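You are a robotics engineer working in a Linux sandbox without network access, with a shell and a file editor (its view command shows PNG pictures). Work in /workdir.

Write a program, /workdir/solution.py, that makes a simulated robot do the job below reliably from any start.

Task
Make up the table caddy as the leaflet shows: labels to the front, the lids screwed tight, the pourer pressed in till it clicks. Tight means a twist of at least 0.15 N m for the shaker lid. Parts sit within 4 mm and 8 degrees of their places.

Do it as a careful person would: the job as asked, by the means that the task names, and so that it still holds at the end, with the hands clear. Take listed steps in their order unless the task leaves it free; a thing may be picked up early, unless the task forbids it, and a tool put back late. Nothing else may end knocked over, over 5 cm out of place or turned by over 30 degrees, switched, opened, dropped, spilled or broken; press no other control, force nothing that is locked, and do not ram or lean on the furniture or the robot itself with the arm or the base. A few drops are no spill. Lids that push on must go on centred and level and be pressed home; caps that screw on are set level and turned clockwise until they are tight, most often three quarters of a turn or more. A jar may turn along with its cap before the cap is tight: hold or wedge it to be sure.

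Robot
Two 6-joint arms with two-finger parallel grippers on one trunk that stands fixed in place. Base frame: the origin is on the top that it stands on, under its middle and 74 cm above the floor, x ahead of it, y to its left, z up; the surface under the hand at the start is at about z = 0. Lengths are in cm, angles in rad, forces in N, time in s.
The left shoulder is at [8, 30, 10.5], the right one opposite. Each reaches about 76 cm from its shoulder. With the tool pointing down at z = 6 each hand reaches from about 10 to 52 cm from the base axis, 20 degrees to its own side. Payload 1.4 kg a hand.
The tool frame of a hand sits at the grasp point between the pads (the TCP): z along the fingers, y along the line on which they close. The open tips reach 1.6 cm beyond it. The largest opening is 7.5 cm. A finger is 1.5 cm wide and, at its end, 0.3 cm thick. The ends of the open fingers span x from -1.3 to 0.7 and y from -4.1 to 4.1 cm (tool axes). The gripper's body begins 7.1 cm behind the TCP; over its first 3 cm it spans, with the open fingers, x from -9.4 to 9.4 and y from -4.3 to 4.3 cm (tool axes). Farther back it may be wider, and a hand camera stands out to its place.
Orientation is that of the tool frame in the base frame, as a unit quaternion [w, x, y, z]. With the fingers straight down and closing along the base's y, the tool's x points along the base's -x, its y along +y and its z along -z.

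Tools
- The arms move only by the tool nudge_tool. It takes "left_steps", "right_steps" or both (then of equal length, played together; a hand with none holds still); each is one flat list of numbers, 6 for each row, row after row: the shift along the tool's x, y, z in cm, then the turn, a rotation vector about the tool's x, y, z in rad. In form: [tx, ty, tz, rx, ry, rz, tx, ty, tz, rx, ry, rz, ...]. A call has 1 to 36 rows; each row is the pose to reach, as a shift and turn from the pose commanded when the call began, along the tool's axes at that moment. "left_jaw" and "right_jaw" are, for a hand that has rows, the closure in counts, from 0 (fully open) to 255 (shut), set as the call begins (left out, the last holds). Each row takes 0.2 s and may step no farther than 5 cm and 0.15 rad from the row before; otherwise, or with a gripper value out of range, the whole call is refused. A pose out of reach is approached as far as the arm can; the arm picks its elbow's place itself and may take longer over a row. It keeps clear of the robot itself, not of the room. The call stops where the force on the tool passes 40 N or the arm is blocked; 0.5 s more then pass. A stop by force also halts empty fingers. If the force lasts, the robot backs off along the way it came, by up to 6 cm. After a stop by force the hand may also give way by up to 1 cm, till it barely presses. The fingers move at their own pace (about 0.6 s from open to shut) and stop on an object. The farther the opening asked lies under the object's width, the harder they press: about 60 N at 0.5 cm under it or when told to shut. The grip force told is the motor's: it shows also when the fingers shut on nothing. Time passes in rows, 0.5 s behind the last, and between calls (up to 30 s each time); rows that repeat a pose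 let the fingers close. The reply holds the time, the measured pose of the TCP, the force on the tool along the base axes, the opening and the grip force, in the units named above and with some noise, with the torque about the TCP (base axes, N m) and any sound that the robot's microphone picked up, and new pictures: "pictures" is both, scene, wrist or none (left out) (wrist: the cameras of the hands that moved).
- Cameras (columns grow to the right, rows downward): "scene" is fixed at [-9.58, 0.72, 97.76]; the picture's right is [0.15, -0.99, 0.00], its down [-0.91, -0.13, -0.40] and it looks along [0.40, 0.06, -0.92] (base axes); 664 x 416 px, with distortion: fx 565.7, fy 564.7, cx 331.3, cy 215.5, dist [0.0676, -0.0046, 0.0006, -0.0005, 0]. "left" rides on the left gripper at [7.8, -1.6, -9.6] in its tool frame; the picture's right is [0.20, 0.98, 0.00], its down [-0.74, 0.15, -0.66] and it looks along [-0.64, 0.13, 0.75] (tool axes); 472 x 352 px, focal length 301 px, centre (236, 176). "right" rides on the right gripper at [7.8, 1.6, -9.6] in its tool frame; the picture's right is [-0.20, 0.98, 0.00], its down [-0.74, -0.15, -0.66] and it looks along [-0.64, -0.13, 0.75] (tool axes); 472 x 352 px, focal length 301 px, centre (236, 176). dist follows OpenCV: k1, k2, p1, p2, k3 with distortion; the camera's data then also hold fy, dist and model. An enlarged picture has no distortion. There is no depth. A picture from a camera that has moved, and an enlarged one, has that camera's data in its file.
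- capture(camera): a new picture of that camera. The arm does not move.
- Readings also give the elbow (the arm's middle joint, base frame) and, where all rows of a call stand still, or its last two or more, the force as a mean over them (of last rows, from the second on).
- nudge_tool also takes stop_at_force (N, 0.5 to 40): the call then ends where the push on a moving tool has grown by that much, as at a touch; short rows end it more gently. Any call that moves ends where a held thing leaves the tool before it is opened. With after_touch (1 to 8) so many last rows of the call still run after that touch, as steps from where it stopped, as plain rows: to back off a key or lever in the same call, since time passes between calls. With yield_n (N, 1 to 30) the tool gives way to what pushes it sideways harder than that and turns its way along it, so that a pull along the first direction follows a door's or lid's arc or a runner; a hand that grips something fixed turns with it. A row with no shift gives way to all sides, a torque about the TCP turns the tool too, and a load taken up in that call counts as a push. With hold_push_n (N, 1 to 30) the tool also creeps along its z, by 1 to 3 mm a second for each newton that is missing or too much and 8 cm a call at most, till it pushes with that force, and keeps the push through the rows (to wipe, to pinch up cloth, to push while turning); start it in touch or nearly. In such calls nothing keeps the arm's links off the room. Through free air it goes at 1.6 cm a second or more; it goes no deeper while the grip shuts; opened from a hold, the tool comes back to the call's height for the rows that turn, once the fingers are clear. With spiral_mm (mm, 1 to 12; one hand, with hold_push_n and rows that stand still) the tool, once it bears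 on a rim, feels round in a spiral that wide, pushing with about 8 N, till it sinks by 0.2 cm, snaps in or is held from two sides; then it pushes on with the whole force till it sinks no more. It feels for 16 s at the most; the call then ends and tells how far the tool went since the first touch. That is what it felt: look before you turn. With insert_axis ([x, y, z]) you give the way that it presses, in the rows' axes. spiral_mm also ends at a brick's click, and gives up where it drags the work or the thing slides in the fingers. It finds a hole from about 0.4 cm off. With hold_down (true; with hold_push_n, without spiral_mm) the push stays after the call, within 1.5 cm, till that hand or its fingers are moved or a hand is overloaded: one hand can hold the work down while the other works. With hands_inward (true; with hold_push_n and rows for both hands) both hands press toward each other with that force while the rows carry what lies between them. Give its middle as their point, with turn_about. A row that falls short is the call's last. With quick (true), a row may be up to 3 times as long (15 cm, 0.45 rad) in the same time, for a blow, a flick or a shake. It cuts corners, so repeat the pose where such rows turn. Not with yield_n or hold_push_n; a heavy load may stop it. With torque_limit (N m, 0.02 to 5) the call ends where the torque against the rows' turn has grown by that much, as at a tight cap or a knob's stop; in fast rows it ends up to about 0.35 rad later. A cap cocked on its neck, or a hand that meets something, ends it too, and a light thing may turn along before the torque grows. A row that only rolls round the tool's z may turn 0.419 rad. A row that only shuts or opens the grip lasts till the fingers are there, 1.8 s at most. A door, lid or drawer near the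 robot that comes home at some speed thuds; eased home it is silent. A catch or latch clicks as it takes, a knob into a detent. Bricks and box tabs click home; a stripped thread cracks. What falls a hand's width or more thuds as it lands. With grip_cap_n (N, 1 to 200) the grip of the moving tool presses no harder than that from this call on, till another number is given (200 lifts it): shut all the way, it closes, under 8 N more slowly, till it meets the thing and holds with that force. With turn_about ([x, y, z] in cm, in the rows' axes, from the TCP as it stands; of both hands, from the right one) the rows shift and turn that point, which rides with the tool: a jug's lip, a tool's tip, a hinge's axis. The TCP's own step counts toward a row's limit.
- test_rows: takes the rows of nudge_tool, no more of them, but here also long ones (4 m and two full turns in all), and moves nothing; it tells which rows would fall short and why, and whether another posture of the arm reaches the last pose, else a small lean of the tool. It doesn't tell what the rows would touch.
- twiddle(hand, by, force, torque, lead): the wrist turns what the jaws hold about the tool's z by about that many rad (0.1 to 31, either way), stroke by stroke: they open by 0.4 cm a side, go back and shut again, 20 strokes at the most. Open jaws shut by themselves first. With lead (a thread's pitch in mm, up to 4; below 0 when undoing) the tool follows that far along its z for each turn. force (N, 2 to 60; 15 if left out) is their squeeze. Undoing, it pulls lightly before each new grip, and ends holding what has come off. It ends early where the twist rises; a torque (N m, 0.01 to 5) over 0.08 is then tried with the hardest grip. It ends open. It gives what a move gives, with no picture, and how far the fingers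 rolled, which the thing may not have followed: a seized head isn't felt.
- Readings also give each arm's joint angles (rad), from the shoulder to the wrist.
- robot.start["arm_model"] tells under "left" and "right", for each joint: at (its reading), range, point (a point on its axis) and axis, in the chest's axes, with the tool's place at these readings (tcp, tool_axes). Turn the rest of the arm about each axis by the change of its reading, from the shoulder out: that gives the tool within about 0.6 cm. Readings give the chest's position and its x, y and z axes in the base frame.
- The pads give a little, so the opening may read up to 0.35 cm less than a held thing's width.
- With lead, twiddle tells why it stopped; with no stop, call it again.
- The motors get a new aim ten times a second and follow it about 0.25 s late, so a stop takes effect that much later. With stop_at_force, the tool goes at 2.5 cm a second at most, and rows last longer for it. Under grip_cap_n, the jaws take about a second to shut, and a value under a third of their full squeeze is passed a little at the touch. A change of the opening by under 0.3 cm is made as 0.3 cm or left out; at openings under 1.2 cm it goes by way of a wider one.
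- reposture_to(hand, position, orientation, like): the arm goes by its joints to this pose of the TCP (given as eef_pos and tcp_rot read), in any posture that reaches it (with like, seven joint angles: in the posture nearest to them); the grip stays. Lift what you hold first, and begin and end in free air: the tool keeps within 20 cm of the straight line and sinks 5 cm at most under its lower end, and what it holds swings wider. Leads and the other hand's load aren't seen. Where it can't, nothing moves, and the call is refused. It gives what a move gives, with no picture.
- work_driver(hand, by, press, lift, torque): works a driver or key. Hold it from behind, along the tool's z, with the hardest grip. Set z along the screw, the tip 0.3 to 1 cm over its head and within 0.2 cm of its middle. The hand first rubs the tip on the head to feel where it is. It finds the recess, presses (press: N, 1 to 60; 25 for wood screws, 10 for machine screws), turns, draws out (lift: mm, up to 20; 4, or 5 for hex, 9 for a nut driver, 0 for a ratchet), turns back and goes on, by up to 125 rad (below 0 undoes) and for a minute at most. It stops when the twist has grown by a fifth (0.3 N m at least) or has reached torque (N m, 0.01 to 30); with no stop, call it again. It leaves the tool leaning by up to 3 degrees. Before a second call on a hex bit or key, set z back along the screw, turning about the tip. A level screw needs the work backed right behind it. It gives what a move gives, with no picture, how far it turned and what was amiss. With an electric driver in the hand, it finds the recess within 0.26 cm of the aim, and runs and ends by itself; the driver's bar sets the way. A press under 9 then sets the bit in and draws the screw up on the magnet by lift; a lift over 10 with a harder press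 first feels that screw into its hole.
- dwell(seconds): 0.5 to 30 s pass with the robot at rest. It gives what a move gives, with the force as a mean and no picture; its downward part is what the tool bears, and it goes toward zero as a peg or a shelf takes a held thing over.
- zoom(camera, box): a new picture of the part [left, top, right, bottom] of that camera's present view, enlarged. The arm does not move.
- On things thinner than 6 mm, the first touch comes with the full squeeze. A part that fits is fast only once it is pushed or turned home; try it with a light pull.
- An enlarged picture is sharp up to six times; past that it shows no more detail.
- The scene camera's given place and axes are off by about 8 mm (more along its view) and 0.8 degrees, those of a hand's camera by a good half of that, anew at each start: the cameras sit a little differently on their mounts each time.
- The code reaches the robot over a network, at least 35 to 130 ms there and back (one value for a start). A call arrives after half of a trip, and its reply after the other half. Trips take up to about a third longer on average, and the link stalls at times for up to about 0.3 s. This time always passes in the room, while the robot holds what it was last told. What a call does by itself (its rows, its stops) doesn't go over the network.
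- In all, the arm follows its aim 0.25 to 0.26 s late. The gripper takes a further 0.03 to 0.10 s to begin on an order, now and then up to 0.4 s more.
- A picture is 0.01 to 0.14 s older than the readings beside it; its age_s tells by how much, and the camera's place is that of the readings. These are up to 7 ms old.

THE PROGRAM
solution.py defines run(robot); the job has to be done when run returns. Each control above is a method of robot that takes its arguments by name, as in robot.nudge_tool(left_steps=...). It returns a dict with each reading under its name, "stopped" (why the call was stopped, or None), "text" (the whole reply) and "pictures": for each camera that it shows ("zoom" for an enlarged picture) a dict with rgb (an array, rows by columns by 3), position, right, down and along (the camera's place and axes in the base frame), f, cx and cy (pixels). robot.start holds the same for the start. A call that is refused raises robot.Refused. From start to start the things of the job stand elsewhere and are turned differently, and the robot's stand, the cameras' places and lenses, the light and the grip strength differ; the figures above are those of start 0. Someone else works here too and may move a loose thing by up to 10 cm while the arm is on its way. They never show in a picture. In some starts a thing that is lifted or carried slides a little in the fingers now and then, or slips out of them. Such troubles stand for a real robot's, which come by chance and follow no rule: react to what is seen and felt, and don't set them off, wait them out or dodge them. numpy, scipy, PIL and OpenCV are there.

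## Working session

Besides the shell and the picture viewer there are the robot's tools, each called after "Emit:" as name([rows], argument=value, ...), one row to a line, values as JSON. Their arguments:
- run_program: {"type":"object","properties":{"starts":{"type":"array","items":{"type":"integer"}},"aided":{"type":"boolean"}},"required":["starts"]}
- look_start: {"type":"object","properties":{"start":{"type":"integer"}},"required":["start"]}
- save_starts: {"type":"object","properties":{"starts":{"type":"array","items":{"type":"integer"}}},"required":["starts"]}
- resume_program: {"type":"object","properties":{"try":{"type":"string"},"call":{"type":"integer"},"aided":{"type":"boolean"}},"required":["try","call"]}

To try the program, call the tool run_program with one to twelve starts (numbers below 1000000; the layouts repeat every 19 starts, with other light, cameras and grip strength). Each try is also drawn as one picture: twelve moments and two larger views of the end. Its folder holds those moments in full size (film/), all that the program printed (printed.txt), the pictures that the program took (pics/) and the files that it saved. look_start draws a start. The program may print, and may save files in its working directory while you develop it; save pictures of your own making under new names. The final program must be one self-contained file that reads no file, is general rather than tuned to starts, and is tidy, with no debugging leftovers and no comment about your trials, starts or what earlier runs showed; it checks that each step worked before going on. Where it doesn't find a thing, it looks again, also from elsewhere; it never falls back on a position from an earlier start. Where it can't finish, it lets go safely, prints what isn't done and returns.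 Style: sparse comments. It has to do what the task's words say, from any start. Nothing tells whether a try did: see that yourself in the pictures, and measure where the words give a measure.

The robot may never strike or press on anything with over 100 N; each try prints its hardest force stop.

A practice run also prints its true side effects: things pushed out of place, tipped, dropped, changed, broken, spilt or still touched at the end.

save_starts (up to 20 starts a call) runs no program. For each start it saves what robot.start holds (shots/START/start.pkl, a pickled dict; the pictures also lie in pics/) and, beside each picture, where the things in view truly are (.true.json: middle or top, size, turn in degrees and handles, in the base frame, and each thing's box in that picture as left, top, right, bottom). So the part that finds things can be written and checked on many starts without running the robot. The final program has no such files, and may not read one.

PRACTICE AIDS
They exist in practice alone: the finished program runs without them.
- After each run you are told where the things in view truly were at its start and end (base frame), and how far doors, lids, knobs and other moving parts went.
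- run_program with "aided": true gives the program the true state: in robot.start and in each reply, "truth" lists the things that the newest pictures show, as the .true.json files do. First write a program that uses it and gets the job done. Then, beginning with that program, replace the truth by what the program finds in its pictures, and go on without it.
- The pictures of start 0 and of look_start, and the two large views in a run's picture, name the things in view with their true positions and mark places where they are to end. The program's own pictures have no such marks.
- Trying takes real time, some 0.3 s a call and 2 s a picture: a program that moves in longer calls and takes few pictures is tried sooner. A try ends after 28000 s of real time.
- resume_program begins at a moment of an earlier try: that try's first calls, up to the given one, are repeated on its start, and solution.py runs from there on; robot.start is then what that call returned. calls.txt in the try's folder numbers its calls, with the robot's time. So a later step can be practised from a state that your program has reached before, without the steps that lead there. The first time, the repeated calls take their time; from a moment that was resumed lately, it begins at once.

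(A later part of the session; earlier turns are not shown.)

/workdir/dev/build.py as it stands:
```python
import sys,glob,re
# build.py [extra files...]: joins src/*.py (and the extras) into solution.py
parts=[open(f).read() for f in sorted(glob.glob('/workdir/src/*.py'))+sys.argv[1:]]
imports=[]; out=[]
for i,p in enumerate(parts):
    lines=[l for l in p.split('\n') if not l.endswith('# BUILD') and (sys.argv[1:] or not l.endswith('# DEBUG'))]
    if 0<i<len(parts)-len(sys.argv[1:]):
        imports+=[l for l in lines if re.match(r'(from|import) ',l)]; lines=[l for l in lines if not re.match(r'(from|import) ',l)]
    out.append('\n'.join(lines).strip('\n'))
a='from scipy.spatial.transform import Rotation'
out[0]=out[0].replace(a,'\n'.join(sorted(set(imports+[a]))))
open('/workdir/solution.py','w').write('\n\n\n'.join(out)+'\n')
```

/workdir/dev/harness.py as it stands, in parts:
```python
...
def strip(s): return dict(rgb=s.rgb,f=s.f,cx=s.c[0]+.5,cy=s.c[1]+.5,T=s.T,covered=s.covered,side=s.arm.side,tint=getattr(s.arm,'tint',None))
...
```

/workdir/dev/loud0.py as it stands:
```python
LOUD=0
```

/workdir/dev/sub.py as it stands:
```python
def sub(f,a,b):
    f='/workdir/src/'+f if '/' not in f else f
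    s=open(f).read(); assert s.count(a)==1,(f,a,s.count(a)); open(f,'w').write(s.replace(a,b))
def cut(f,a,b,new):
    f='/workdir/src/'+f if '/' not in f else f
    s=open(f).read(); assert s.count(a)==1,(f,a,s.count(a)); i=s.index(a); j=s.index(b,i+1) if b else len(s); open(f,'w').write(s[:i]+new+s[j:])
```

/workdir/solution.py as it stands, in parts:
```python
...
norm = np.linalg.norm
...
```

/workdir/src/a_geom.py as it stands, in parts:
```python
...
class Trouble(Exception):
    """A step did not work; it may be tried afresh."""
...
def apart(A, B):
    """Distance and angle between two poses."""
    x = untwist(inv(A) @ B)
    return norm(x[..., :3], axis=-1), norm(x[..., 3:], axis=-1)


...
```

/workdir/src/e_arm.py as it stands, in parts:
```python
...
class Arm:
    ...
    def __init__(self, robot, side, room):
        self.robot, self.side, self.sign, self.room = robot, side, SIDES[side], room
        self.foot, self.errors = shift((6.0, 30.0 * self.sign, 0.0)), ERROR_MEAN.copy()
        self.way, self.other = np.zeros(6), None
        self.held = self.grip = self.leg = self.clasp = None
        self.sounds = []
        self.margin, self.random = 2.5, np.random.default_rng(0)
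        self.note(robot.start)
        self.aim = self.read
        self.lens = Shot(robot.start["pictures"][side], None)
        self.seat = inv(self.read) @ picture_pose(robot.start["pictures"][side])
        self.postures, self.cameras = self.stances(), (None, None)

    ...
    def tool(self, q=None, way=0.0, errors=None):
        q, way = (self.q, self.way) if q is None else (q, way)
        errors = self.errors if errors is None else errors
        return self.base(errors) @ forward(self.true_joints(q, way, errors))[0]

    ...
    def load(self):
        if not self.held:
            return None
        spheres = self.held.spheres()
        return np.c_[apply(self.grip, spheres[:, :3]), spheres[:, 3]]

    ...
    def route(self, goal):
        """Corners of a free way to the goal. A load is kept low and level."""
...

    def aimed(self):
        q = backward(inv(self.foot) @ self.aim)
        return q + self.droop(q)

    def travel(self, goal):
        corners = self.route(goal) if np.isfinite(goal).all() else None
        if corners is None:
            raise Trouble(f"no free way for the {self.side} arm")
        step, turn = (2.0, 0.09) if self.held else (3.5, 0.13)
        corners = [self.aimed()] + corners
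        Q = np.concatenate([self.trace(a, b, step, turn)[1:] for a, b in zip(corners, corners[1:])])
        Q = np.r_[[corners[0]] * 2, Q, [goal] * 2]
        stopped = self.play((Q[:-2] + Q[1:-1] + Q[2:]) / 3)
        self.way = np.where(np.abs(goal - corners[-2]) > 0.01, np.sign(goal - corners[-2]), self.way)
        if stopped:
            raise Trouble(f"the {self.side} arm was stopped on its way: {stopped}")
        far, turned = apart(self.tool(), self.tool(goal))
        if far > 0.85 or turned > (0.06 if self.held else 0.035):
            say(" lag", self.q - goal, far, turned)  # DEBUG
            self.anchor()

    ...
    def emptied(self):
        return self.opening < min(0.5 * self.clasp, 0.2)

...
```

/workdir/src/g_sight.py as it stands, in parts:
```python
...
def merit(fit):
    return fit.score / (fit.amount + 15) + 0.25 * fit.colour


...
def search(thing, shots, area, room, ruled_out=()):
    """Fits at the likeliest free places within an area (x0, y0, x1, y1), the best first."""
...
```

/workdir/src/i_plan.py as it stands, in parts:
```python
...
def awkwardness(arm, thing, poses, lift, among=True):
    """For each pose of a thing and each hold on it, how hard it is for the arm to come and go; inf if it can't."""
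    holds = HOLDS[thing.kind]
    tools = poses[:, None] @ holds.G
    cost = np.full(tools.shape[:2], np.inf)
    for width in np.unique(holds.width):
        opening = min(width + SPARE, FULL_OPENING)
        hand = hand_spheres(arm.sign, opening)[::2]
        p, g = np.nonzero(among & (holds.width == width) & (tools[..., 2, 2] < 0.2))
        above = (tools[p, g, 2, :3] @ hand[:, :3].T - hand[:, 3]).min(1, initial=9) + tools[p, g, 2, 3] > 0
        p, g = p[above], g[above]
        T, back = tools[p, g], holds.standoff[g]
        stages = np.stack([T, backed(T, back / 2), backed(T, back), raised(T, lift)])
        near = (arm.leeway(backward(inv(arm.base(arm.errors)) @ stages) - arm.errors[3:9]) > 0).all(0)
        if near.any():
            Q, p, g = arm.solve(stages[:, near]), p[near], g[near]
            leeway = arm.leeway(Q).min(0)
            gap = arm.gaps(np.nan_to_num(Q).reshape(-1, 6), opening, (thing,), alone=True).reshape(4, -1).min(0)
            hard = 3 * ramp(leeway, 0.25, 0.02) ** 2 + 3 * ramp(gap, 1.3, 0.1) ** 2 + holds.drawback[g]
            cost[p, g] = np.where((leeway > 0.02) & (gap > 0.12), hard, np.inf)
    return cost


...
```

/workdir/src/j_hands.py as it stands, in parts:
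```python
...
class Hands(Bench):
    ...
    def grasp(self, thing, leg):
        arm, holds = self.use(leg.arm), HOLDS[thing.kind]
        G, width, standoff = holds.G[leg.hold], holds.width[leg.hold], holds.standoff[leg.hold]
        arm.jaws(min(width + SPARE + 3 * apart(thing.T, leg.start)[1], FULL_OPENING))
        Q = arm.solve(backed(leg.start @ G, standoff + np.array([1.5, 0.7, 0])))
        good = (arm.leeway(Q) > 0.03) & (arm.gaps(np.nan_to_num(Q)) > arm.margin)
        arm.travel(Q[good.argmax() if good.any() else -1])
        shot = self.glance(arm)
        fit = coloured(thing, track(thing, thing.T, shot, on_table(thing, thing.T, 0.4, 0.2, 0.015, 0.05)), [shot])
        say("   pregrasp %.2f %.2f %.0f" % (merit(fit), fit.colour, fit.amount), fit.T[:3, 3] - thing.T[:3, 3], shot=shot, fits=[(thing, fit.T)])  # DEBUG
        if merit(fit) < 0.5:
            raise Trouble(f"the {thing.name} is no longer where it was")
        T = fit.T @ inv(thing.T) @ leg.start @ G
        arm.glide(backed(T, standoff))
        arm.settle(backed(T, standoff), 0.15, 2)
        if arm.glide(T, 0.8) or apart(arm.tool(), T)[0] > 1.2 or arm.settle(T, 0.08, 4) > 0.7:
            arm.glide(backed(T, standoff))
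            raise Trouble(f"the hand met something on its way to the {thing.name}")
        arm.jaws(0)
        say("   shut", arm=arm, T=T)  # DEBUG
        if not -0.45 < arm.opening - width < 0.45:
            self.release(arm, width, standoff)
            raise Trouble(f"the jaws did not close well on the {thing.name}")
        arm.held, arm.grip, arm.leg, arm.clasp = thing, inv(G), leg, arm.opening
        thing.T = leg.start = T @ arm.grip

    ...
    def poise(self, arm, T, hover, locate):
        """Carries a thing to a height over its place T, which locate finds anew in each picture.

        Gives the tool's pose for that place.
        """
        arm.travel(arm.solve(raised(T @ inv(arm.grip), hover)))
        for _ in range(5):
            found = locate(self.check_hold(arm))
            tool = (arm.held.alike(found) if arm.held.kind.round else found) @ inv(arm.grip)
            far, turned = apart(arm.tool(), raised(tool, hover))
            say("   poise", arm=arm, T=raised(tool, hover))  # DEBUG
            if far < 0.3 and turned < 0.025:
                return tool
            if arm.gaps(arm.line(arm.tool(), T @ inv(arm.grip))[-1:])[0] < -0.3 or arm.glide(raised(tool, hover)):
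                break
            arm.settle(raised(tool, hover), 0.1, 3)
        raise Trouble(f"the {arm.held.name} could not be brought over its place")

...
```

```bash
cd /workdir && export OMP_NUM_THREADS=1 && cat > dev/y4.py <<'E'
import re,glob,numpy as np,collections
np.set_printoptions(precision=2,suppress=True,linewidth=200)
D=collections.defaultdict(list)
for f in sorted(glob.glob('/workdir/runs/0[23][0-9]*/lines.txt')):
    if int(f.split('/')[-2][:3])<27: continue
    for l in open(f):
        m=re.search(r'pregrasp (\S+) (\S+) (\S+) \[(.*?)\] #(\d+) (BAD )?(\w+) d\[(.*?)\]',l)
        if m:
            s,d=np.array(m[4].split(),float),np.array(m[8].split(),float); k=m[7] if m[7] in('lid','pourer','sign') else 'jar'
            D[k].append([*map(float,m.group(1,2,3)),np.linalg.norm(s[:2]),s[2],np.linalg.norm(d[:2]),d[2]])
            if np.linalg.norm(s)>.55 or float(m[2])<.3 or float(m[1])<.65: print(f.split('/')[-2],l.strip()[:140])
for k,v in D.items():
    A=np.array(v); print(k,len(A)); print(np.percentile(A,[2,10,50,90,98],axis=0))
E
python dev/y4.py
```

```text
027_start25 197    pregrasp 0.75 0.78 120 [ 0.16  0.01 -0.65] #31 BAD oregano d[ 0.34  0.01 -0.7 ] t90/90 y0 faced
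027_start27 569    pregrasp 0.70 0.21 69 [-0.21 -0.07 -0.23] #80 sign d[-0.21 -0.15 -0.26] t0/0 y0 faced
027_start29 483    pregrasp 0.61 0.31 146 [-0.05  0.01 -0.25] #33 oregano d[ 0.08 -0.04 -0.26] t1/0 y0 faced
027_start32 194    pregrasp 0.80 0.75 124 [-0.07  0.09 -0.55] #30 BAD oregano d[ 0.07  0.37 -0.6 ] t90/90 y0 faced
027_start32 711    pregrasp 0.72 0.32 135 [ 0.57  0.03 -0.2 ] #104 BAD pourer d[ 0.31  0.14 -0.23] t1/0 y0
027_start34 616    pregrasp 0.37 0.00 86 [ 0.69  0.22 -0.09] #81 BAD lid d[ 0.28 -0.77 -1.5 ] t2/4 y0
027_start34 624    pregrasp 0.38 0.00 86 [ 0.6  -0.03  0.07] #83 BAD lid d[ 0.28 -1.03 -1.34] t1/4 y0
028_start33 200    pregrasp 0.64 0.26 153 [ 0.04  0.08 -0.18] #31 oregano d[ 0.13 -0.03 -0.18] t1/0 y1 faced
028_start33 243    pregrasp 0.63 0.30 146 [-0.03  0.04 -0.21] #37 oregano d[ 0.09 -0.01 -0.21] t1/0 y0 faced
028_start33 285    pregrasp 0.64 0.31 146 [ 0.01 -0.03 -0.2 ] #43 oregano d[ 0.06 -0.08 -0.2 ] t1/0 y-0 faced
028_start35 157    pregrasp 0.62 0.24 147 [-0.05 -0.05 -0.1 ] #25 oregano d[ 0.04 -0.08 -0.1 ] t1/0 y1 faced
028_start35 198    pregrasp 0.65 0.23 155 [-0.08 -0.09 -0.12] #31 oregano d[ 0.03 -0.05 -0.12] t1/0 y0 faced
028_start35 237    pregrasp 0.64 0.24 143 [-0.07 -0.11 -0.13] #37 oregano d[ 0.09 -0.14 -0.13] t1/0 y1 faced
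028_start35 278    pregrasp 0.63 0.36 146 [-0.02 -0.01 -0.14] #43 oregano d[ 0.09  0.01 -0.14] t0/0 y1 faced
028_start35 436    pregrasp 0.21 0.07 74 [ 0.39 -0.03 -0.03] #69 BAD lid d[ 0.47 -0.07 -0.03] t0/0 y0
029_start33 262    pregrasp 0.22 0.00 149 [0.51 0.34 0.14] #47 BAD oregano d[-4.42 -7.84  0.14] t0/0 y3 faced
029_start33 895    pregrasp 0.94 0.77 70 [-0.17 -0.17 -0.72] #139 sign d[ 0.    0.1  -0.25] t0/0 y0 faced
029_start37 231    pregrasp 0.68 0.29 72 [ 0.04 -0.08 -0.17] #34 lid d[-0.17 -0.07 -0.17] t0/0 y0
029_start37 598    pregrasp 0.75 0.26 120 [-0.  0. -0.] #88 pourer d[ 0.01 -0.18  0.01] t90/90 y0
029_start37 680    pregrasp 0.64 0.06 66 [ 0.12 -0.05 -0.06] #101 sign d[ 0.32 -0.05 -0.09] t1/0 y-0 faced
029_start42 594    pregrasp 0.68 0.06 67 [-0.    0.28 -0.13] #90 sign d[ 0.18  0.17 -0.15] t1/0 y0 faced
030_start43 164    pregrasp 0.78 0.81 143 [ 0.06 -0.12 -0.6 ] #23 BAD chilli d[-0.19 -0.1  -0.6 ] t90/90 y0 faced
030_start44 1146    pregrasp 0.63 0.91 117 [ 0.04 -0.05  0.06] #188 BAD chilli d[ 0.09 -0.14 -0.24] t72/61 y0
030_start44 1218    pregrasp 0.62 0.70 127 [-0.52  0.22 -0.32] #202 BAD oregano d[-0.46  0.   -0.31] t90/90 y0 faced
030_start44 1558    pregrasp 0.63 0.05 78 [ 0.   -0.01 -0.02] #263 lid d[ 0.01  0.   -0.15] t14/14 y0
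030_start46 699    pregrasp 0.69 0.09 65 [ 0.06 -0.   -0.15] #106 sign d[ 0.18 -0.01 -0.18] t0/0 y1 faced
031_start44 668    pregrasp 0.61 0.20 157 [-0.1   0.07 -0.13] #99 oil d[-0.08  0.23 -0.18] t90/90 y0 faced
031_start44 777    pregrasp 0.78 0.29 79 [-0.42 -0.12 -0.02] #124 sign d[ 0.   -0.11 -0.05] t2/3 y-0 faced
031_start47 121    pregrasp 0.77 0.95 126 [ 0.23 -0.02 -0.59] #10 BAD chilli d[ 0.24 -0.04 -0.57] t89/90 y0
031_start47 333    pregrasp 0.33 0.20 87 [ 0.7  -0.74  0.33] #46 BAD lid d[ 0.8  -0.73  0.33] t0/0 y0
031_start47 804    pregrasp 0.66 0.25 71 [ 0.02 -0.07  0.15] #131 sign d[ 0.12 -0.03 -0.17] t3/3 y0 faced
031_start47 831    pregrasp 0.66 0.21 69 [0.17 0.12 0.01] #139 sign d[ 0.25  0.07 -0.12] t3/3 y0 faced
031_start50 1128    pregrasp 0.63 0.24 58 [ 0.13 -0.01  0.02] #171 sign d[ 0.08  0.19 -0.1 ] t2/2 y0 faced
031_start51 220    pregrasp 0.75 0.95 126 [ 0.08  0.18 -0.56] #29 BAD oregano d[ 0.1   0.31 -0.61] t91/90 y0 faced
032_start53 698    pregrasp 0.74 0.22 71 [-0.03 -0.11 -0.1 ] #114 sign d[ 0.05 -0.08 -0.22] t2/3 y-0 faced
032_start54 633    pregrasp 0.62 0.00 66 [ 1.22 -0.05  0.04] #107 BAD sign d[ 1.26  0.14 -0.13] t2/2 y-1 faced
032_start54 650    pregrasp 0.63 0.00 64 [ 1.07 -0.06  0.04] #112 BAD sign d[ 1.32  0.24 -0.1 ] t2/3 y1 faced
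032_start55 708    pregrasp 0.63 0.19 66 [ 0.07 -0.01 -0.05] #106 sign d[ 0.15 -0.04 -0.23] t2/3 y0 faced
032_start55 742    pregrasp 0.69 0.25 69 [0.09 0.23 0.05] #118 sign d[ 0.09  0.13 -0.16] t2/3 y0 faced
032_start56 87    pregrasp 0.83 0.88 136 [-0.69 -0.23  0.26] #4 BAD cheese d[-0.03 -0.01 -0.54] t1/0 y0 faced
jar 181
[[  0.62   0.24 116.6    0.02  -0.55   0.02  -0.59]
 [  0.67   0.52 126.     0.04  -0.32   0.06  -0.36]
 [  0.77   0.81 146.     0.11  -0.1    0.16  -0.13]
 [  0.83   0.9  156.     0.19   0.14   0.31   0.14]
 [  0.87   0.94 158.     0.51   0.2    0.46   0.18]]
lid 90
[[ 0.36  0.04 63.8   0.02 -0.26  0.02 -0.53]
 [ 0.68  0.47 72.    0.03 -0.22  0.04 -0.24]
 [ 0.77  0.79 74.    0.07 -0.13  0.13 -0.15]
 [ 0.84  0.84 87.    0.21  0.    0.22 -0.04]
 [ 0.88  0.84 89.    0.63  0.09  0.87  0.07]]
pourer 41
[[  0.72   0.3  108.8    0.01  -0.29   0.06  -0.31]
 [  0.74   0.39 111.     0.03  -0.22   0.1   -0.26]
 [  0.8    0.62 119.     0.09  -0.15   0.16  -0.15]
 [  0.86   0.75 135.     0.21  -0.04   0.29  -0.03]
 [  0.89   0.81 136.     0.54   0.02   0.37   0.04]]
sign 40
[[ 0.63  0.   59.56  0.04 -0.34  0.03 -0.3 ]
 [ 0.64  0.09 61.8   0.07 -0.18  0.09 -0.25]
 [ 0.82  0.61 69.    0.15 -0.07  0.2  -0.15]
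 [ 0.96  0.79 76.    0.37  0.04  0.33 -0.06]
 [ 0.98  0.82 79.22  1.1   0.07  1.28 -0.  ]]
```

```bash
cd /workdir && export OMP_NUM_THREADS=1 && python - <<'E'
import sys; sys.path.insert(0,'dev')
from sub import *
sub('src/e_arm.py',"        self.sounds = []\n","        self.sounds, self.balked = [], []\n")
sub('src/e_arm.py','''    def aimed(self):''','''    def balk(self, T, why):
        """Gives the trouble to raise, and notes the tool pose that didn't work out, so that others are preferred."""
        if not (self.held and self.emptied()):
            self.balked.append(T)
        return Trouble(why)

    def aimed(self):''')
sub('src/e_arm.py','''        corners = self.route(goal) if np.isfinite(goal).all() else None
        if corners is None:
            raise Trouble(f"no free way for the {self.side} arm")
''','''        if not np.isfinite(goal).all():
            raise Trouble(f"out of the {self.side} arm's reach")
        corners = self.route(goal)
        if corners is None:
            raise self.balk(self.tool(goal), f"no free way for the {self.side} arm")
''')
sub('src/e_arm.py','''raise Trouble(f"the {self.side} arm was stopped on its way: {stopped}")''','''raise self.balk(self.tool(goal), f"the {self.side} arm was stopped on its way: {stopped}")''')
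sub('src/i_plan.py','''            cost[p, g] = np.where(''','''            for balked in arm.balked:
                far, turned = apart(balked, tools[p, g])
                hard += 3 * (far < 7) * (turned < 0.35)
            cost[p, g] = np.where(''')
sub('src/j_hands.py','''        if merit(fit) < 0.5:
            raise Trouble(f"the {thing.name} is no longer where it was")
''','''        if merit(fit) < 0.5 or norm(fit.T[:2, 3] - thing.T[:2, 3]) > 0.9:
            raise arm.balk(arm.tool(), f"the {thing.name} is no longer where it was")
''')
sub('src/j_hands.py','''raise Trouble(f"the hand met something on its way to the {thing.name}")''','''raise arm.balk(T, f"the hand met something on its way to the {thing.name}")''')
sub('src/j_hands.py','''raise Trouble(f"the jaws did not close well on the {thing.name}")''','''raise arm.balk(T, f"the jaws did not close well on the {thing.name}")''')
sub('src/j_hands.py','''raise Trouble(f"the {arm.held.name} could not be brought over its place")''','''raise arm.balk(tool, f"the {arm.held.name} could not be brought over its place")''')
E
cat dev/inject.py
```

```text
# drops the held thing now and then, for practice
_rng=np.random.default_rng(); _left=[globals().get('DROPS',4)]; _done=set()
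_travel,_play=Arm.travel,Arm.play
def travel(s,goal):
    s.doom=bool(s.held and _left[0] and id(s.held) not in _done and _rng.random()<globals().get('RATE',0.45))
    try: _travel(s,goal)
    finally: s.doom=False
def play(s,Q,**k):
    if not getattr(s,'doom',False): return _play(s,Q,**k)
    s.doom=False; n=int(_rng.integers(1,len(Q)+1)); _left[0]-=1; _done.add(id(s.held))
    stopped=_play(s,Q[:n],**k)
    if stopped: return stopped
    say(' INJECT',s.held.name,n,len(Q),s.held.middle.round(1),'bottom %.1f'%s.held.corners[:,2].min())
    s.jaws(s.opening+0.9); s.jaws(0)
    return 'injected'
Arm.travel,Arm.play=travel,play
```

```bash
cd /workdir && python dev/build.py dev/loud0.py dev/harness.py && python -c "import solution"
```

```text
(no output)
```

Emit:
run_program(starts=[57,58,59,60,61,62], aided=true)

```text
start 57: the program ran to its end; ended at 1404 s after 614 calls; force stops 0; side effects: none; picture: runs/034_start57/film.png
truly, at the start (base frame, cm): cheese shaker middle [36.9, 29.6, 4.9], turned 37.0 degrees; chilli shaker middle [18.9, 28.4, 4.9], turned -161.0 degrees; oregano shaker middle [36.6, -16.8, 4.9], turned 167.0 degrees; oil cruet middle [44.6, -26.4, 7.1], turned 28.0 degrees; table number sign middle [31.5, -25.0, 8.4], turned -90.0 degrees; shaker lid middle [24.0, 21.4, 1.6], turned 1.0 degrees; shaker lid middle [25.7, 35.2, 1.7], turned -90.0 degrees; shaker lid middle [23.7, -20.5, 1.7], turned -90.0 degrees; oil pourer middle [24.2, -29.5, 4.1], turned -90.0 degrees; white parts board middle [31.7, 31.0, 0.4], turned -90.0 degrees; sign rest middle [31.2, -25.0, 2.6], turned -90.0 degrees; grey parts board middle [31.7, -25.0, 1.1], turned -90.0 degrees; caddy leaflet middle [57.2, 15.5, 13.3], turned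 -91.0 degrees; napkin middle [31.2, -52.1, 1.6], its own corners [[35.2, -55.3, 0.1], [30.0, -61.2, 1.6], [20.8, -49.1, 0.1], [41.0, -39.5, 0.1]], 34% lying open; table caddy middle [32.7, 3.0, 2.5], turned -90.0 degrees
truly, at the end (base frame, cm): cheese shaker middle [31.2, 14.8, 5.1], turned -90.0 degrees; chilli shaker middle [31.2, 6.8, 5.1], turned -91.0 degrees; oregano shaker middle [31.2, -0.8, 5.1], turned -89.0 degrees; oil cruet middle [31.2, -8.7, 7.3], turned -90.0 degrees; table number sign middle [36.5, 3.1, 8.1], turned -90.0 degrees; shaker lid middle [31.2, 14.8, 8.9], turned 7.0 degrees; shaker lid middle [31.2, -0.8, 8.9], turned -35.0 degrees; shaker lid middle [31.2, 6.8, 8.9], turned 29.0 degrees; oil pourer middle [31.2, -8.7, 15.4], turned -121.0 degrees; napkin middle [31.2, -52.1, 1.6], its own corners [[35.2, -55.3, 0.1], [30.0, -61.2, 1.6], [20.8, -49.1, 0.1], [41.0, -39.5, 0.1]], 34% lying open; white parts board middle [31.7, 31.0, 0.4], turned -90.0 degrees; sign rest middle [31.2, -25.0, 2.6], turned -90.0 degrees; grey parts board middle [31.7, -25.0, 1.1], turned -90.0 degrees
the caddy is made up
calls 615 cpu 164 MB 503

start 58: the program ran to its end; ended at 1516 s after 690 calls; force stops 0; side effects: none; picture: runs/034_start58/film.png
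truly, at the start (base frame, cm): cheese shaker middle [26.4, 19.4, 4.9], turned -176.0 degrees; chilli shaker middle [39.9, 33.1, 4.9], turned -164.0 degrees; oregano shaker middle [46.9, -24.6, 4.9], turned -38.0 degrees; oil cruet middle [57.9, -28.6, 2.3], turned -117.0 degrees; table number sign middle [36.0, -29.7, 8.4], turned -90.0 degrees; shaker lid middle [34.1, 22.0, 1.7], turned -6.0 degrees; shaker lid middle [32.1, 34.2, 1.7], turned -148.0 degrees; shaker lid middle [28.5, -25.2, 1.7], turned -90.0 degrees; oil pourer middle [29.0, -34.2, 4.1], turned -90.0 degrees; sign rest middle [36.0, -29.7, 2.6], turned -90.0 degrees; white parts board middle [37.3, 27.8, 0.4], turned -82.0 degrees; grey parts board middle [36.5, -29.8, 1.1], turned -90.0 degrees; napkin middle [36.2, -57.1, 1.6], its own corners [[40.2, -60.3, 0.1], [35.0, -66.2, 1.6], [25.8, -54.1, 0.1], [46.0, -44.5, 0.1]], 34% lying open; table caddy middle [37.7, -2.0, 2.5], turned -90.0 degrees; caddy leaflet middle [63.2, -2.0, 13.3], turned -90.0 degrees
truly, at the end (base frame, cm): cheese shaker middle [36.4, 9.8, 5.1], turned -90.0 degrees; chilli shaker middle [36.4, 1.8, 5.1], turned -90.0 degrees; oregano shaker middle [36.3, -5.8, 5.1], turned -90.0 degrees; oil cruet middle [36.3, -13.8, 7.3], turned -90.0 degrees; table number sign middle [41.4, -2.0, 8.1], turned -90.0 degrees; shaker lid middle [36.3, -5.8, 8.9], turned 166.0 degrees; shaker lid middle [36.4, 1.8, 8.9], turned -15.0 degrees; oil pourer middle [36.3, -13.8, 15.4], turned -151.0 degrees; napkin middle [36.2, -57.1, 1.6], its own corners [[40.2, -60.3, 0.1], [35.0, -66.2, 1.6], [25.8, -54.1, 0.1], [46.0, -44.5, 0.1]], 34% lying open; sign rest middle [35.9, -29.7, 2.6], turned -90.0 degrees; grey parts board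 middle [36.5, -29.8, 1.1], turned -90.0 degrees; white parts board middle [37.3, 27.8, 0.4], turned -82.0 degrees
the caddy is made up
calls 691 cpu 187 MB 500

start 59: the program ran to its end; ended at 1595 s after 730 calls; force stops 0; side effects: none; picture: runs/034_start59/film.png
truly, at the start (base frame, cm): cheese shaker middle [37.6, 54.3, 4.9], turned -8.0 degrees; chilli shaker middle [46.7, 45.5, 4.9], turned -147.0 degrees; oregano shaker middle [42.6, -2.7, 4.9], turned -22.0 degrees; oil cruet middle [43.3, -16.9, 7.1], turned 156.0 degrees; table number sign middle [33.7, -10.0, 8.4], turned -88.0 degrees; shaker lid middle [31.8, 38.8, 1.7], turned -123.0 degrees; shaker lid middle [30.7, 50.2, 1.7], turned -90.0 degrees; shaker lid middle [26.1, -5.8, 1.7], turned -88.0 degrees; oil pourer middle [26.9, -14.8, 4.1], turned -88.0 degrees; napkin middle [36.2, -37.1, 1.6], its own corners [[40.2, -40.3, 0.1], [35.0, -46.2, 1.6], [25.8, -34.1, 0.1], [46.0, -24.5, 0.1]], 34% lying open; sign rest middle [33.7, -10.0, 2.6], turned -88.0 degrees; grey parts board middle [34.2, -10.0, 1.1], turned -88.0 degrees; white parts board middle [36.7, 46.0, 0.4], turned -90.0 degrees
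truly, at the end (base frame, cm): cheese shaker middle [36.4, 29.6, 5.1], turned -91.0 degrees; chilli shaker middle [36.3, 21.8, 5.1], turned -91.0 degrees; oregano shaker middle [36.2, 14.2, 5.1], turned -89.0 degrees; oil cruet middle [36.4, 6.4, 7.3], turned -91.0 degrees; table number sign middle [41.4, 18.0, 8.1], turned -91.0 degrees; shaker lid middle [36.4, 29.6, 8.9], turned -14.0 degrees; shaker lid middle [36.3, 21.8, 8.9], turned -48.0 degrees; shaker lid middle [36.2, 14.2, 8.9], turned -49.0 degrees; oil pourer middle [36.4, 6.4, 15.4], turned -45.0 degrees; napkin middle [36.2, -37.1, 1.6], its own corners [[40.2, -40.3, 0.1], [35.0, -46.2, 1.6], [25.8, -34.1, 0.1], [46.0, -24.5, 0.1]], 34% lying open; white parts board middle [36.7, 46.0, 0.4], turned -90.0 degrees; table caddy middle [37.7, 18.0, 2.5], turned -90.0 degrees
setback: the left arm was stopped on its way: stopped in row 7 (left hand): the held thing left the tool; the commanded pose is now the measured one
setback: the oil could not be lifted: stopped in row 9 (right hand): the held thing left the tool; the commanded pose is now the measured one
the caddy is made up
calls 731 cpu 185 MB 613

start 60: the program ran to its end; ended at 1505 s after 680 calls; force stops 0; side effects: none; picture: runs/034_start60/film.png
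truly, at the start (base frame, cm): cheese shaker middle [34.8, 29.0, 4.9], turned -148.0 degrees; chilli shaker middle [32.6, 36.9, 4.9], turned -71.0 degrees; oregano shaker middle [31.7, -27.8, 4.9], turned 75.0 degrees; oil cruet middle [41.6, -38.6, 2.3], turned -1.0 degrees; table number sign middle [31.2, -20.0, 8.4], turned -90.0 degrees; shaker lid middle [23.9, 33.6, 1.7], turned -124.0 degrees; shaker lid middle [25.7, 40.2, 1.7], turned -90.0 degrees; shaker lid middle [23.7, -15.5, 1.7], turned -90.0 degrees; oil pourer middle [24.2, -24.5, 4.1], turned -90.0 degrees; white parts board middle [31.7, 36.0, 0.4], turned -90.0 degrees; sign rest middle [31.2, -20.0, 2.6], turned -90.0 degrees; grey parts board middle [31.7, -20.0, 1.1], turned -90.0 degrees; napkin middle [31.2, -47.1, 1.6], its own corners [[35.2, -50.3, 0.1], [30.0, -56.2, 1.6], [20.8, -44.1, 0.1], [41.0, -34.5, 0.0]], 34% lying open; table caddy middle [32.7, 8.0, 2.5], turned -90.0 degrees; caddy leaflet middle [56.7, 4.6, 13.3], turned -90.0 degrees
truly, at the end (base frame, cm): cheese shaker middle [31.2, 19.7, 5.1], turned -90.0 degrees; chilli shaker middle [31.2, 11.8, 5.1], turned -90.0 degrees; oregano shaker middle [31.2, 4.2, 5.1], turned -90.0 degrees; oil cruet middle [31.4, -3.6, 7.3], turned -90.0 degrees; table number sign middle [36.2, 8.0, 8.1], turned -89.0 degrees; shaker lid middle [31.2, 19.7, 8.9], turned -17.0 degrees; shaker lid middle [31.2, 4.2, 8.9], turned -26.0 degrees; shaker lid middle [31.2, 11.8, 8.9], turned 70.0 degrees; oil pourer middle [31.4, -3.6, 15.4], turned -1.0 degrees; napkin middle [31.2, -47.0, 1.5], its own corners [[35.2, -50.3, 0.1], [30.1, -56.2, 1.7], [20.8, -44.1, 0.1], [41.0, -34.4, 0.2]], 35% lying open; white parts board middle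 [31.7, 36.0, 0.4], turned -90.0 degrees; sign rest middle [31.1, -20.0, 2.6], turned -90.0 degrees; grey parts board middle [31.7, -20.0, 1.1], turned -90.0 degrees
the caddy is made up
calls 681 cpu 190 MB 560

start 61: the program ran to its end; ended at 1483 s after 660 calls; force stops 0; side effects: none; picture: runs/034_start61/film.png
truly, at the start (base frame, cm): cheese shaker middle [41.0, 29.7, 4.9], turned 96.0 degrees; chilli shaker middle [34.8, 38.8, 4.9], turned 16.0 degrees; oregano shaker middle [36.4, -26.6, 4.9], turned 52.0 degrees; oil cruet middle [27.9, -13.6, 7.1], turned 173.0 degrees; table number sign middle [28.7, -20.9, 8.4], turned -94.0 degrees; shaker lid middle [26.0, 29.9, 1.7], turned 25.0 degrees; shaker lid middle [25.7, 40.2, 1.7], turned -90.0 degrees; shaker lid middle [19.8, -17.3, 1.7], turned -165.0 degrees; oil pourer middle [21.5, -24.9, 4.1], turned -94.0 degrees; sign rest middle [28.8, -20.8, 2.6], turned -94.0 degrees; grey parts board middle [29.3, -20.9, 1.1], turned -94.0 degrees; white parts board middle [31.7, 36.0, 0.4], turned -90.0 degrees; napkin middle [31.2, -47.1, 1.6], its own corners [[35.2, -50.3, 0.1], [30.0, -56.2, 1.6], [20.8, -44.1, 0.1], [41.0, -34.5, 0.1]], 34% lying open; table caddy middle [32.7, 8.0, 2.5], turned -90.0 degrees; caddy leaflet middle [55.9, 3.1, 13.3], turned -86.0 degrees
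truly, at the end (base frame, cm): cheese shaker middle [31.2, 19.6, 5.1], turned -91.0 degrees; chilli shaker middle [31.2, 11.9, 5.1], turned -90.0 degrees; oregano shaker middle [31.2, 4.2, 5.1], turned -91.0 degrees; oil cruet middle [31.4, -3.6, 7.3], turned -90.0 degrees; table number sign middle [36.4, 7.9, 8.1], turned -90.0 degrees; shaker lid middle [31.2, 19.6, 8.9], turned 119.0 degrees; shaker lid middle [31.2, 11.9, 8.9], turned -58.0 degrees; shaker lid middle [31.2, 4.2, 8.9], turned -44.0 degrees; oil pourer middle [31.4, -3.6, 15.4], turned -123.0 degrees; napkin middle [31.2, -47.1, 1.6], its own corners [[35.2, -50.3, 0.1], [30.0, -56.2, 1.6], [20.8, -44.1, 0.1], [41.0, -34.5, 0.1]], 34% lying open; white parts board middle [31.7, 36.0, 0.4], turned -90.0 degrees; sign rest middle [28.6, -20.8, 2.6], turned -94.0 degrees; grey parts board middle [29.2, -20.9, 1.1], turned -94.0 degrees
the caddy is made up
calls 661 cpu 165 MB 512

start 62: the program ran to its end; ended at 1496 s after 661 calls; force stops 0; side effects: none; picture: runs/034_start62/film.png
truly, at the start (base frame, cm): cheese shaker middle [44.3, 18.2, 4.9], turned 5.0 degrees; chilli shaker middle [42.8, 31.9, 4.9], turned 84.0 degrees; oregano shaker middle [47.8, -21.9, 4.9], turned 103.0 degrees; oil cruet middle [45.6, -30.9, 7.1], turned -15.0 degrees; table number sign middle [36.1, -29.2, 8.4], turned -87.0 degrees; shaker lid middle [30.2, 21.9, 1.7], turned -93.0 degrees; shaker lid middle [31.2, 35.6, 1.6], turned -113.0 degrees; shaker lid middle [28.3, -25.2, 1.7], turned -87.0 degrees; oil pourer middle [29.5, -31.0, 2.0], turned 57.0 degrees; sign rest middle [36.1, -29.2, 2.6], turned -87.0 degrees; grey parts board middle [36.6, -29.2, 1.1], turned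 -87.0 degrees; white parts board middle [36.4, 25.7, 0.4], turned -93.0 degrees; table caddy middle [37.7, -2.0, 2.5], turned -90.0 degrees; napkin middle [36.2, -57.1, 1.6], its own corners [[40.2, -60.3, 0.1], [35.0, -66.2, 1.6], [25.8, -54.1, 0.1], [46.0, -44.5, 0.1]], 34% lying open; caddy leaflet middle [61.8, -2.2, 13.3], turned -90.0 degrees
truly, at the end (base frame, cm): cheese shaker middle [36.3, 9.8, 5.1], turned -91.0 degrees; chilli shaker middle [36.3, 1.8, 5.1], turned -91.0 degrees; oregano shaker middle [36.3, -6.0, 5.1], turned -90.0 degrees; oil cruet middle [36.4, -13.7, 7.3], turned -90.0 degrees; table number sign middle [41.3, -2.1, 8.1], turned -90.0 degrees; shaker lid middle [36.3, 9.8, 8.9], turned 30.0 degrees; shaker lid middle [36.3, -6.0, 8.9], turned -157.0 degrees; shaker lid middle [36.3, 1.8, 8.9], turned -19.0 degrees; oil pourer middle [36.4, -13.7, 15.4], turned 147.0 degrees; napkin middle [36.2, -57.1, 1.6], its own corners [[40.2, -60.3, 0.1], [35.0, -66.2, 1.6], [25.8, -54.1, 0.1], [46.0, -44.5, 0.1]], 34% lying open; grey parts board middle [36.6, -29.2, 1.1], turned -87.0 degrees; white parts board middle [36.4, 25.7, 0.4], turned -93.0 degrees
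the caddy is made up
calls 662 cpu 164 MB 498
```

```bash
cd /workdir && export OMP_NUM_THREADS=1; for f in $(grep -l "left the tool" runs/0[23]*/lines.txt); do echo == $f; grep -B3 -A6 "left the tool" $f | grep -v "^snap\|marks\|<" | cut -c1-170; done | head -90; grep -c " slid " runs/0[23]*/lines.txt | grep -v ":0"
```

```text
== runs/024_start21/lines.txt
76    pregrasp 0.76 0.89 143 [-0.01 -0.04 -0.21] #4 cheese d[-0.18  0.04 -0.21] t1/0 y0 faced
82    shut F [0.6, 0.4, 1.7] Mz -0.02 op 4.56 err [ 0.03 -0.01  0.02] 0.4
84    hold 0.73 0.91 97 [ 0.05  0.02  0.03 -0.02  0.14 -0.06] #5 cheese d[-0.11 -0.02 -0.15] t1/1 y0 faced
85   ! stopped in row 6 (left hand): the held thing left the tool; the commanded pose is now the measured one
93    seek cheese 0.82 0.62 419 0.90 [39. 52.  1.]
95   caddy at 0.85 482 [ 0.31 -0.    0.12] #6 caddy d[ 0.21 -0.04 -0.11] t1/0 y0
97    measure cheese 1 0.74 0.58 154 0.88 #7 cheese d[-0.31  0.1   0.  ] t0/0 y1
--
509  leg oil d[-0.05 -0.12  0.  ] t0/0 y-1 faced left tilt -15 w4.6 cost 0.7 final
513    pregrasp 0.58 0.18 150 [ 0.09 -0.12  0.01] #74 oil d[-0.01 -0.26  0.01] t0/0 y-1 faced
518    shut F [0.1, 0.0, 0.9] Mz 0.05 op 4.6 err [ 0.    0.04 -0.09] 0.2
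519   ! stopped in row 8 (left hand): the held thing left the tool; the commanded pose is now the measured one
522  lag [-0.01  0.    0.01  0.02  0.1  -0.04]
524  lag [ 0.09 -0.01 -0.06 -0.01 -0.01  0.  ]
526  lag [-0.05  0.01  0.03  0.02  0.02  0.01]
527    seek oil 0.60 0.43 189 0.79 [27. 24.  3.] 0.55 0.37 193 0.83 [27. 22.  2.]
== runs/029_start42/lines.txt
74    pregrasp 0.81 0.71 154 [ 0.04  0.03 -0.14] #2 cheese d[ 0.08  0.05 -0.14] t1/0 y0 faced
79    shut F [0.5, -0.8, 1.6] Mz 0.0 op 4.57 err [-0.01 -0.05 -0.04] 0.2
81    hold 0.76 0.59 115 [ 0.01  0.07 -0.03  0.    0.09  0.24] #3 cheese d[ 0.09  0.14 -0.18] t1/1 y0 faced
82   ! stopped in row 6 (left hand): the held thing left the tool; the commanded pose is now the measured one
92    seek cheese 0.85 0.64 451 0.90 [40. 29.  1.]
94   caddy at 0.87 480 [ 0.11 -0.08  0.06] #4 caddy d[ 0.21 -0.11 -0.14] t0/0 y0
96    measure cheese 1 0.77 0.61 156 0.85 #5 cheese d[-0.07  0.21  0.  ] t0/0 y1
== runs/031_start44/lines.txt
624  leg oil d[-0.05  0.19 -0.02] t90/90 y0 faced left tilt 45 w4.6 cost 10.1 [19.    7.94  0.  ]
628    pregrasp 0.65 0.30 157 [-0.03  0.02 -0.17] #92 oil d[-0.11  0.21 -0.2 ] t90/90 y0 faced
636    shut F [1.0, 0.5, -0.2] Mz 0.02 op 4.58 err [-0.02  0.14 -0.14] 0.4
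637   ! stopped in row 9 (left hand): the held thing left the tool; the commanded pose is now the measured one
649    seek oil 0.67 0.57 668 0.45 [20. -2.  2.] 0.67 0.57 668 0.44 [20. -2.  2.] 0.56 0.51 299 0.31 [27. 15.  6.]
651    measure oil 1 0.65 0.57 165 0.51 #93 oil d[-0.08  0.35 -0.02] t90/90 y0
653    measure oil 2 0.70 0.57 333 0.61 #94 oil d[-0.1   0.25 -0.02] t90/90 y0
656   caddy at 0.74 168 [ 0.02  0.02 -0.07] #95 caddy d[ 0.09 -0.04 -0.27] t0/0 y-0
== runs/031_start50/lines.txt
940    pregrasp 0.82 0.68 115 [ 0.11 -0.08 -0.27] #128 pourer d[ 0.12  0.01 -0.27] t1/0 y0
948    shut F [-0.2, 1.1, 0.6] Mz 0.01 op 2.36 err [-0.07 -0.01 -0.02] 0.2
950    hold 0.78 0.44 98 [-0.07  0.09 -0.06 -0.09  0.96  0.02] #129 pourer d[ 0.08  0.06 -0.11] t1/0 y0
951   ! stopped in row 7 (right hand): the held thing left the tool; the commanded pose is now the measured one
963    seek pourer 0.88 0.72 508 0.74 [ 27. -25.   2.]
966   caddy at 0.72 202 [-0.1   0.07  0.16] #130 caddy d[ 0.04  0.15 -0.04] t1/0 y0
969    measure oil 1 0.74 0.62 136 0.75 #131 oil d[-0.    0.14  0.  ] t0/0 y-0
== runs/034_start59/lines.txt
312    pregrasp 0.77 0.83 72 [ 0.02  0.   -0.22] #42 lid d[-0.1  -0.12 -0.22] t0/0 y0
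320    shut F [0.0, -0.7, 0.6] Mz 0.01 op 4.22 err [ 0.18  0.23 -0.02] 0.6
322    hold 0.72 0.70 60 [ 0.1  -0.04 -0.04 -0.1   0.94 -0.  ] #43 lid d[-0.05 -0.14 -0.21] t2/0 y0
323   ! stopped in row 7 (left hand): the held thing left the tool; the commanded pose is now the measured one
335    seek lid 0.93 0.75 247 0.87 [33. 45.  1.]
337   caddy at 0.82 288 [ 0.11 -0.1  -0.21] #44 caddy d[ 0.15 -0.21 -0.41] t0/0 y0
339    measure chilli 1 0.84 0.69 137 0.85 #45 chilli d[ 0.03 -0.01  0.  ] t0/0 y0
--
513  leg oil d[-0.04 -0.1   0.  ] t0/0 y1 faced right tilt -15 w4.6 cost 7.3 [24.   6.9  0. ]
516    pregrasp 0.77 0.65 152 [ 0.02 -0.09 -0.2 ] #70 oil d[ 0.07 -0.16 -0.2 ] t1/0 y1 faced
521    shut F [0.2, 0.5, 0.6] Mz -0.02 op 4.56 err [ 0.01 -0.02 -0.06] 0.3
522   ! stopped in row 9 (right hand): the held thing left the tool; the commanded pose is now the measured one
525    hold 0.75 0.70 120 [ 1.09 -0.1   5.48  0.3   1.74 -0.07] #71 oil d[ 0.18  0.02 -0.19] t2/2 y2 faced
525  slid 0.75 0.40 [ 1.09 -0.1   5.48  0.3   1.74 -0.07] oil d[ 0.18  0.02 -0.19] t2/2 y2 faced
525  put back 0 [ 43.27 -17.09   0.6 ] 0.9998835900626448
529    lower F [2.7, 1.1, 1.5] Mz 0.04 op 2.36 err [-0.06 -0.05 -0.02] 0.2
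runs/027_start29/lines.txt:1
runs/029_start33/lines.txt:1
runs/029_start37/lines.txt:1
runs/029_start42/lines.txt:1
runs/030_start43/lines.txt:1
runs/030_start45/lines.txt:1
runs/030_start46/lines.txt:1
runs/031_start48/lines.txt:1
runs/031_start50/lines.txt:3
runs/032_start49/lines.txt:2
runs/032_start52/lines.txt:1
runs/034_start57/lines.txt:1
runs/034_start58/lines.txt:1
runs/034_start59/lines.txt:3
runs/034_start60/lines.txt:2
runs/034_start62/lines.txt:2
```

```bash
cd /workdir && export OMP_NUM_THREADS=1 && cat > dev/slips.py <<'E'
import pickle,glob,numpy as np,sys
np.set_printoptions(precision=1,suppress=True,linewidth=200)
for f in sorted(glob.glob('/workdir/runs/0[2-9]*/lines.txt')):
    if 'left the tool' not in open(f).read(): continue
    L=pickle.load(open(f.replace('lines.txt','log.pkl'),'rb'))
    for i,(n,k,r) in enumerate(L):
        if 'left the tool' in str(r.get('stopped')) and n=='nudge_tool':
            h='left' if 'left_steps' in k else 'right'
            j=max(j for j in range(i) if L[j][1].get(h+'_jaw')==255)
            ngr=sum(1 for a in range(i) if any(L[a][1].get(s+'_jaw')==255 and L[a][2][s+'_opening']>.3 for s in('left','right')))
            p0,p1=np.array(L[j][2][h+'_eef_pos']),np.array(r[h+'_eef_pos'])
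            print(f.split('/')[-2],i,'grasp no',ngr,'moved',p1-p0,'dt %.1f'%(r['time_s']-L[j][2]['time_s']),'op',L[j][2][h+'_opening'],r[h+'_opening'],r.get('heard'))
E
python dev/slips.py; grep -h " slid " runs/03[1-4]*/lines.txt | cut -c1-150
```

```text
024_start21 85 grasp no 1 moved [ 1.3 -7.2  5. ] dt 4.9 op 4.56 0.0 None
024_start21 519 grasp no 18 moved [ 0.2 -0.   4.6] dt 2.8 op 4.6 2.34 None
029_start42 82 grasp no 1 moved [-2.  -0.1  5.9] dt 5.0 op 4.57 0.0 None
031_start44 637 grasp no 20 moved [ 0.5 -0.8  5. ] dt 2.4 op 4.58 0.73 None
031_start50 951 grasp no 23 moved [-0.4  2.8 10.7] dt 4.8 op 2.36 0.0 None
034_start59 323 grasp no 8 moved [ 3.4 -7.8  6.8] dt 4.9 op 4.22 0.0 None
034_start59 522 grasp no 17 moved [0.3 0.  5.7] dt 2.8 op 4.56 2.36 None
132  slid 0.66 0.54 [-0.47  0.12  0.56 -6.76 -2.09 -4.16] BAD chilli d[-0.49  0.2   0.06] t88/88 y0 faced
102  slid 0.72 0.64 [-0.39  0.02  0.98 -0.09 -1.67 -0.31] BAD cheese d[ 0.35  0.22 -0.77] t89/90 y0 faced
147  slid 0.74 0.67 [-0.11 -0.04  0.68 -0.05 -6.66 -0.28] BAD cheese d[ 0.88  0.02 -0.46] t6/1 y0 faced
874  slid 0.69 0.66 [ 0.06  0.05  0.09  3.21  0.35 -1.86] BAD oil d[-0.1   0.38 -0.22] t90/91 y0 faced
498  slid 0.68 0.65 [ 0.55  0.12 -0.16  0.09 -5.02 -0.65] BAD oil d[-0.   -0.74 -0.01] t95/90 y0 faced
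501  slid 0.68 0.64 [ 0.   -0.   -0.01  0.06 -0.   -0.  ] BAD oil d[-0.05 -0.78  0.07] t90/85 y0 faced
181  slid 0.77 0.69 [-0.22 -0.01  0.55 -0.29 10.65  0.02] BAD chilli d[ 0.58  0.18 -0.42] t11/4 y-0 faced
195  slid 0.71 0.49 [ 0.66  0.02  2.61  1.17 -0.08 -0.08] oregano d[-0.08  0.14 -0.05] t2/1 y-1 faced
549  slid 0.62 0.52 [ 0.23 -0.    2.54  1.34  2.67 -0.38] oil d[ 0.28 -0.03  0.11] t4/2 y0 faced
175  slid 0.80 0.77 [-0.14 -0.09  0.14 -0.46  0.42 -0.1 ] oregano d[ 0.04 -0.1   0.09] t1/0 y1 faced
525  slid 0.75 0.40 [ 1.09 -0.1   5.48  0.3   1.74 -0.07] oil d[ 0.18  0.02 -0.19] t2/2 y2 faced
585  slid 0.64 0.52 [ 0.56 -0.03  1.35  0.51 -1.49 -0.12] oil d[ 0.18 -0.24  0.05] t1/1 y0 faced
508  slid 0.79 0.77 [-0.1  -0.05  0.45 -0.05  5.22 -0.24] BAD oil d[ 0.75 -0.05 -0.34] t5/1 y0 faced
512  slid 0.80 0.76 [ 0.25  0.03 -0.45  0.55 -3.44 -0.09] oil d[ 0.24 -0.03 -0.04] t3/5 y-0 faced
535  slid 0.50 0.45 [-0.01 -0.02 -0.08 -0.18  1.28 -0.31] pourer d[ 0.18 -0.09 -0.16] t88/89 y0
567  slid 0.66 0.63 [ 0.01 -0.02 -0.    0.01 -0.14  0.8 ] pourer d[ 0.37 -0.02 -0.14] t1/2 y0
```

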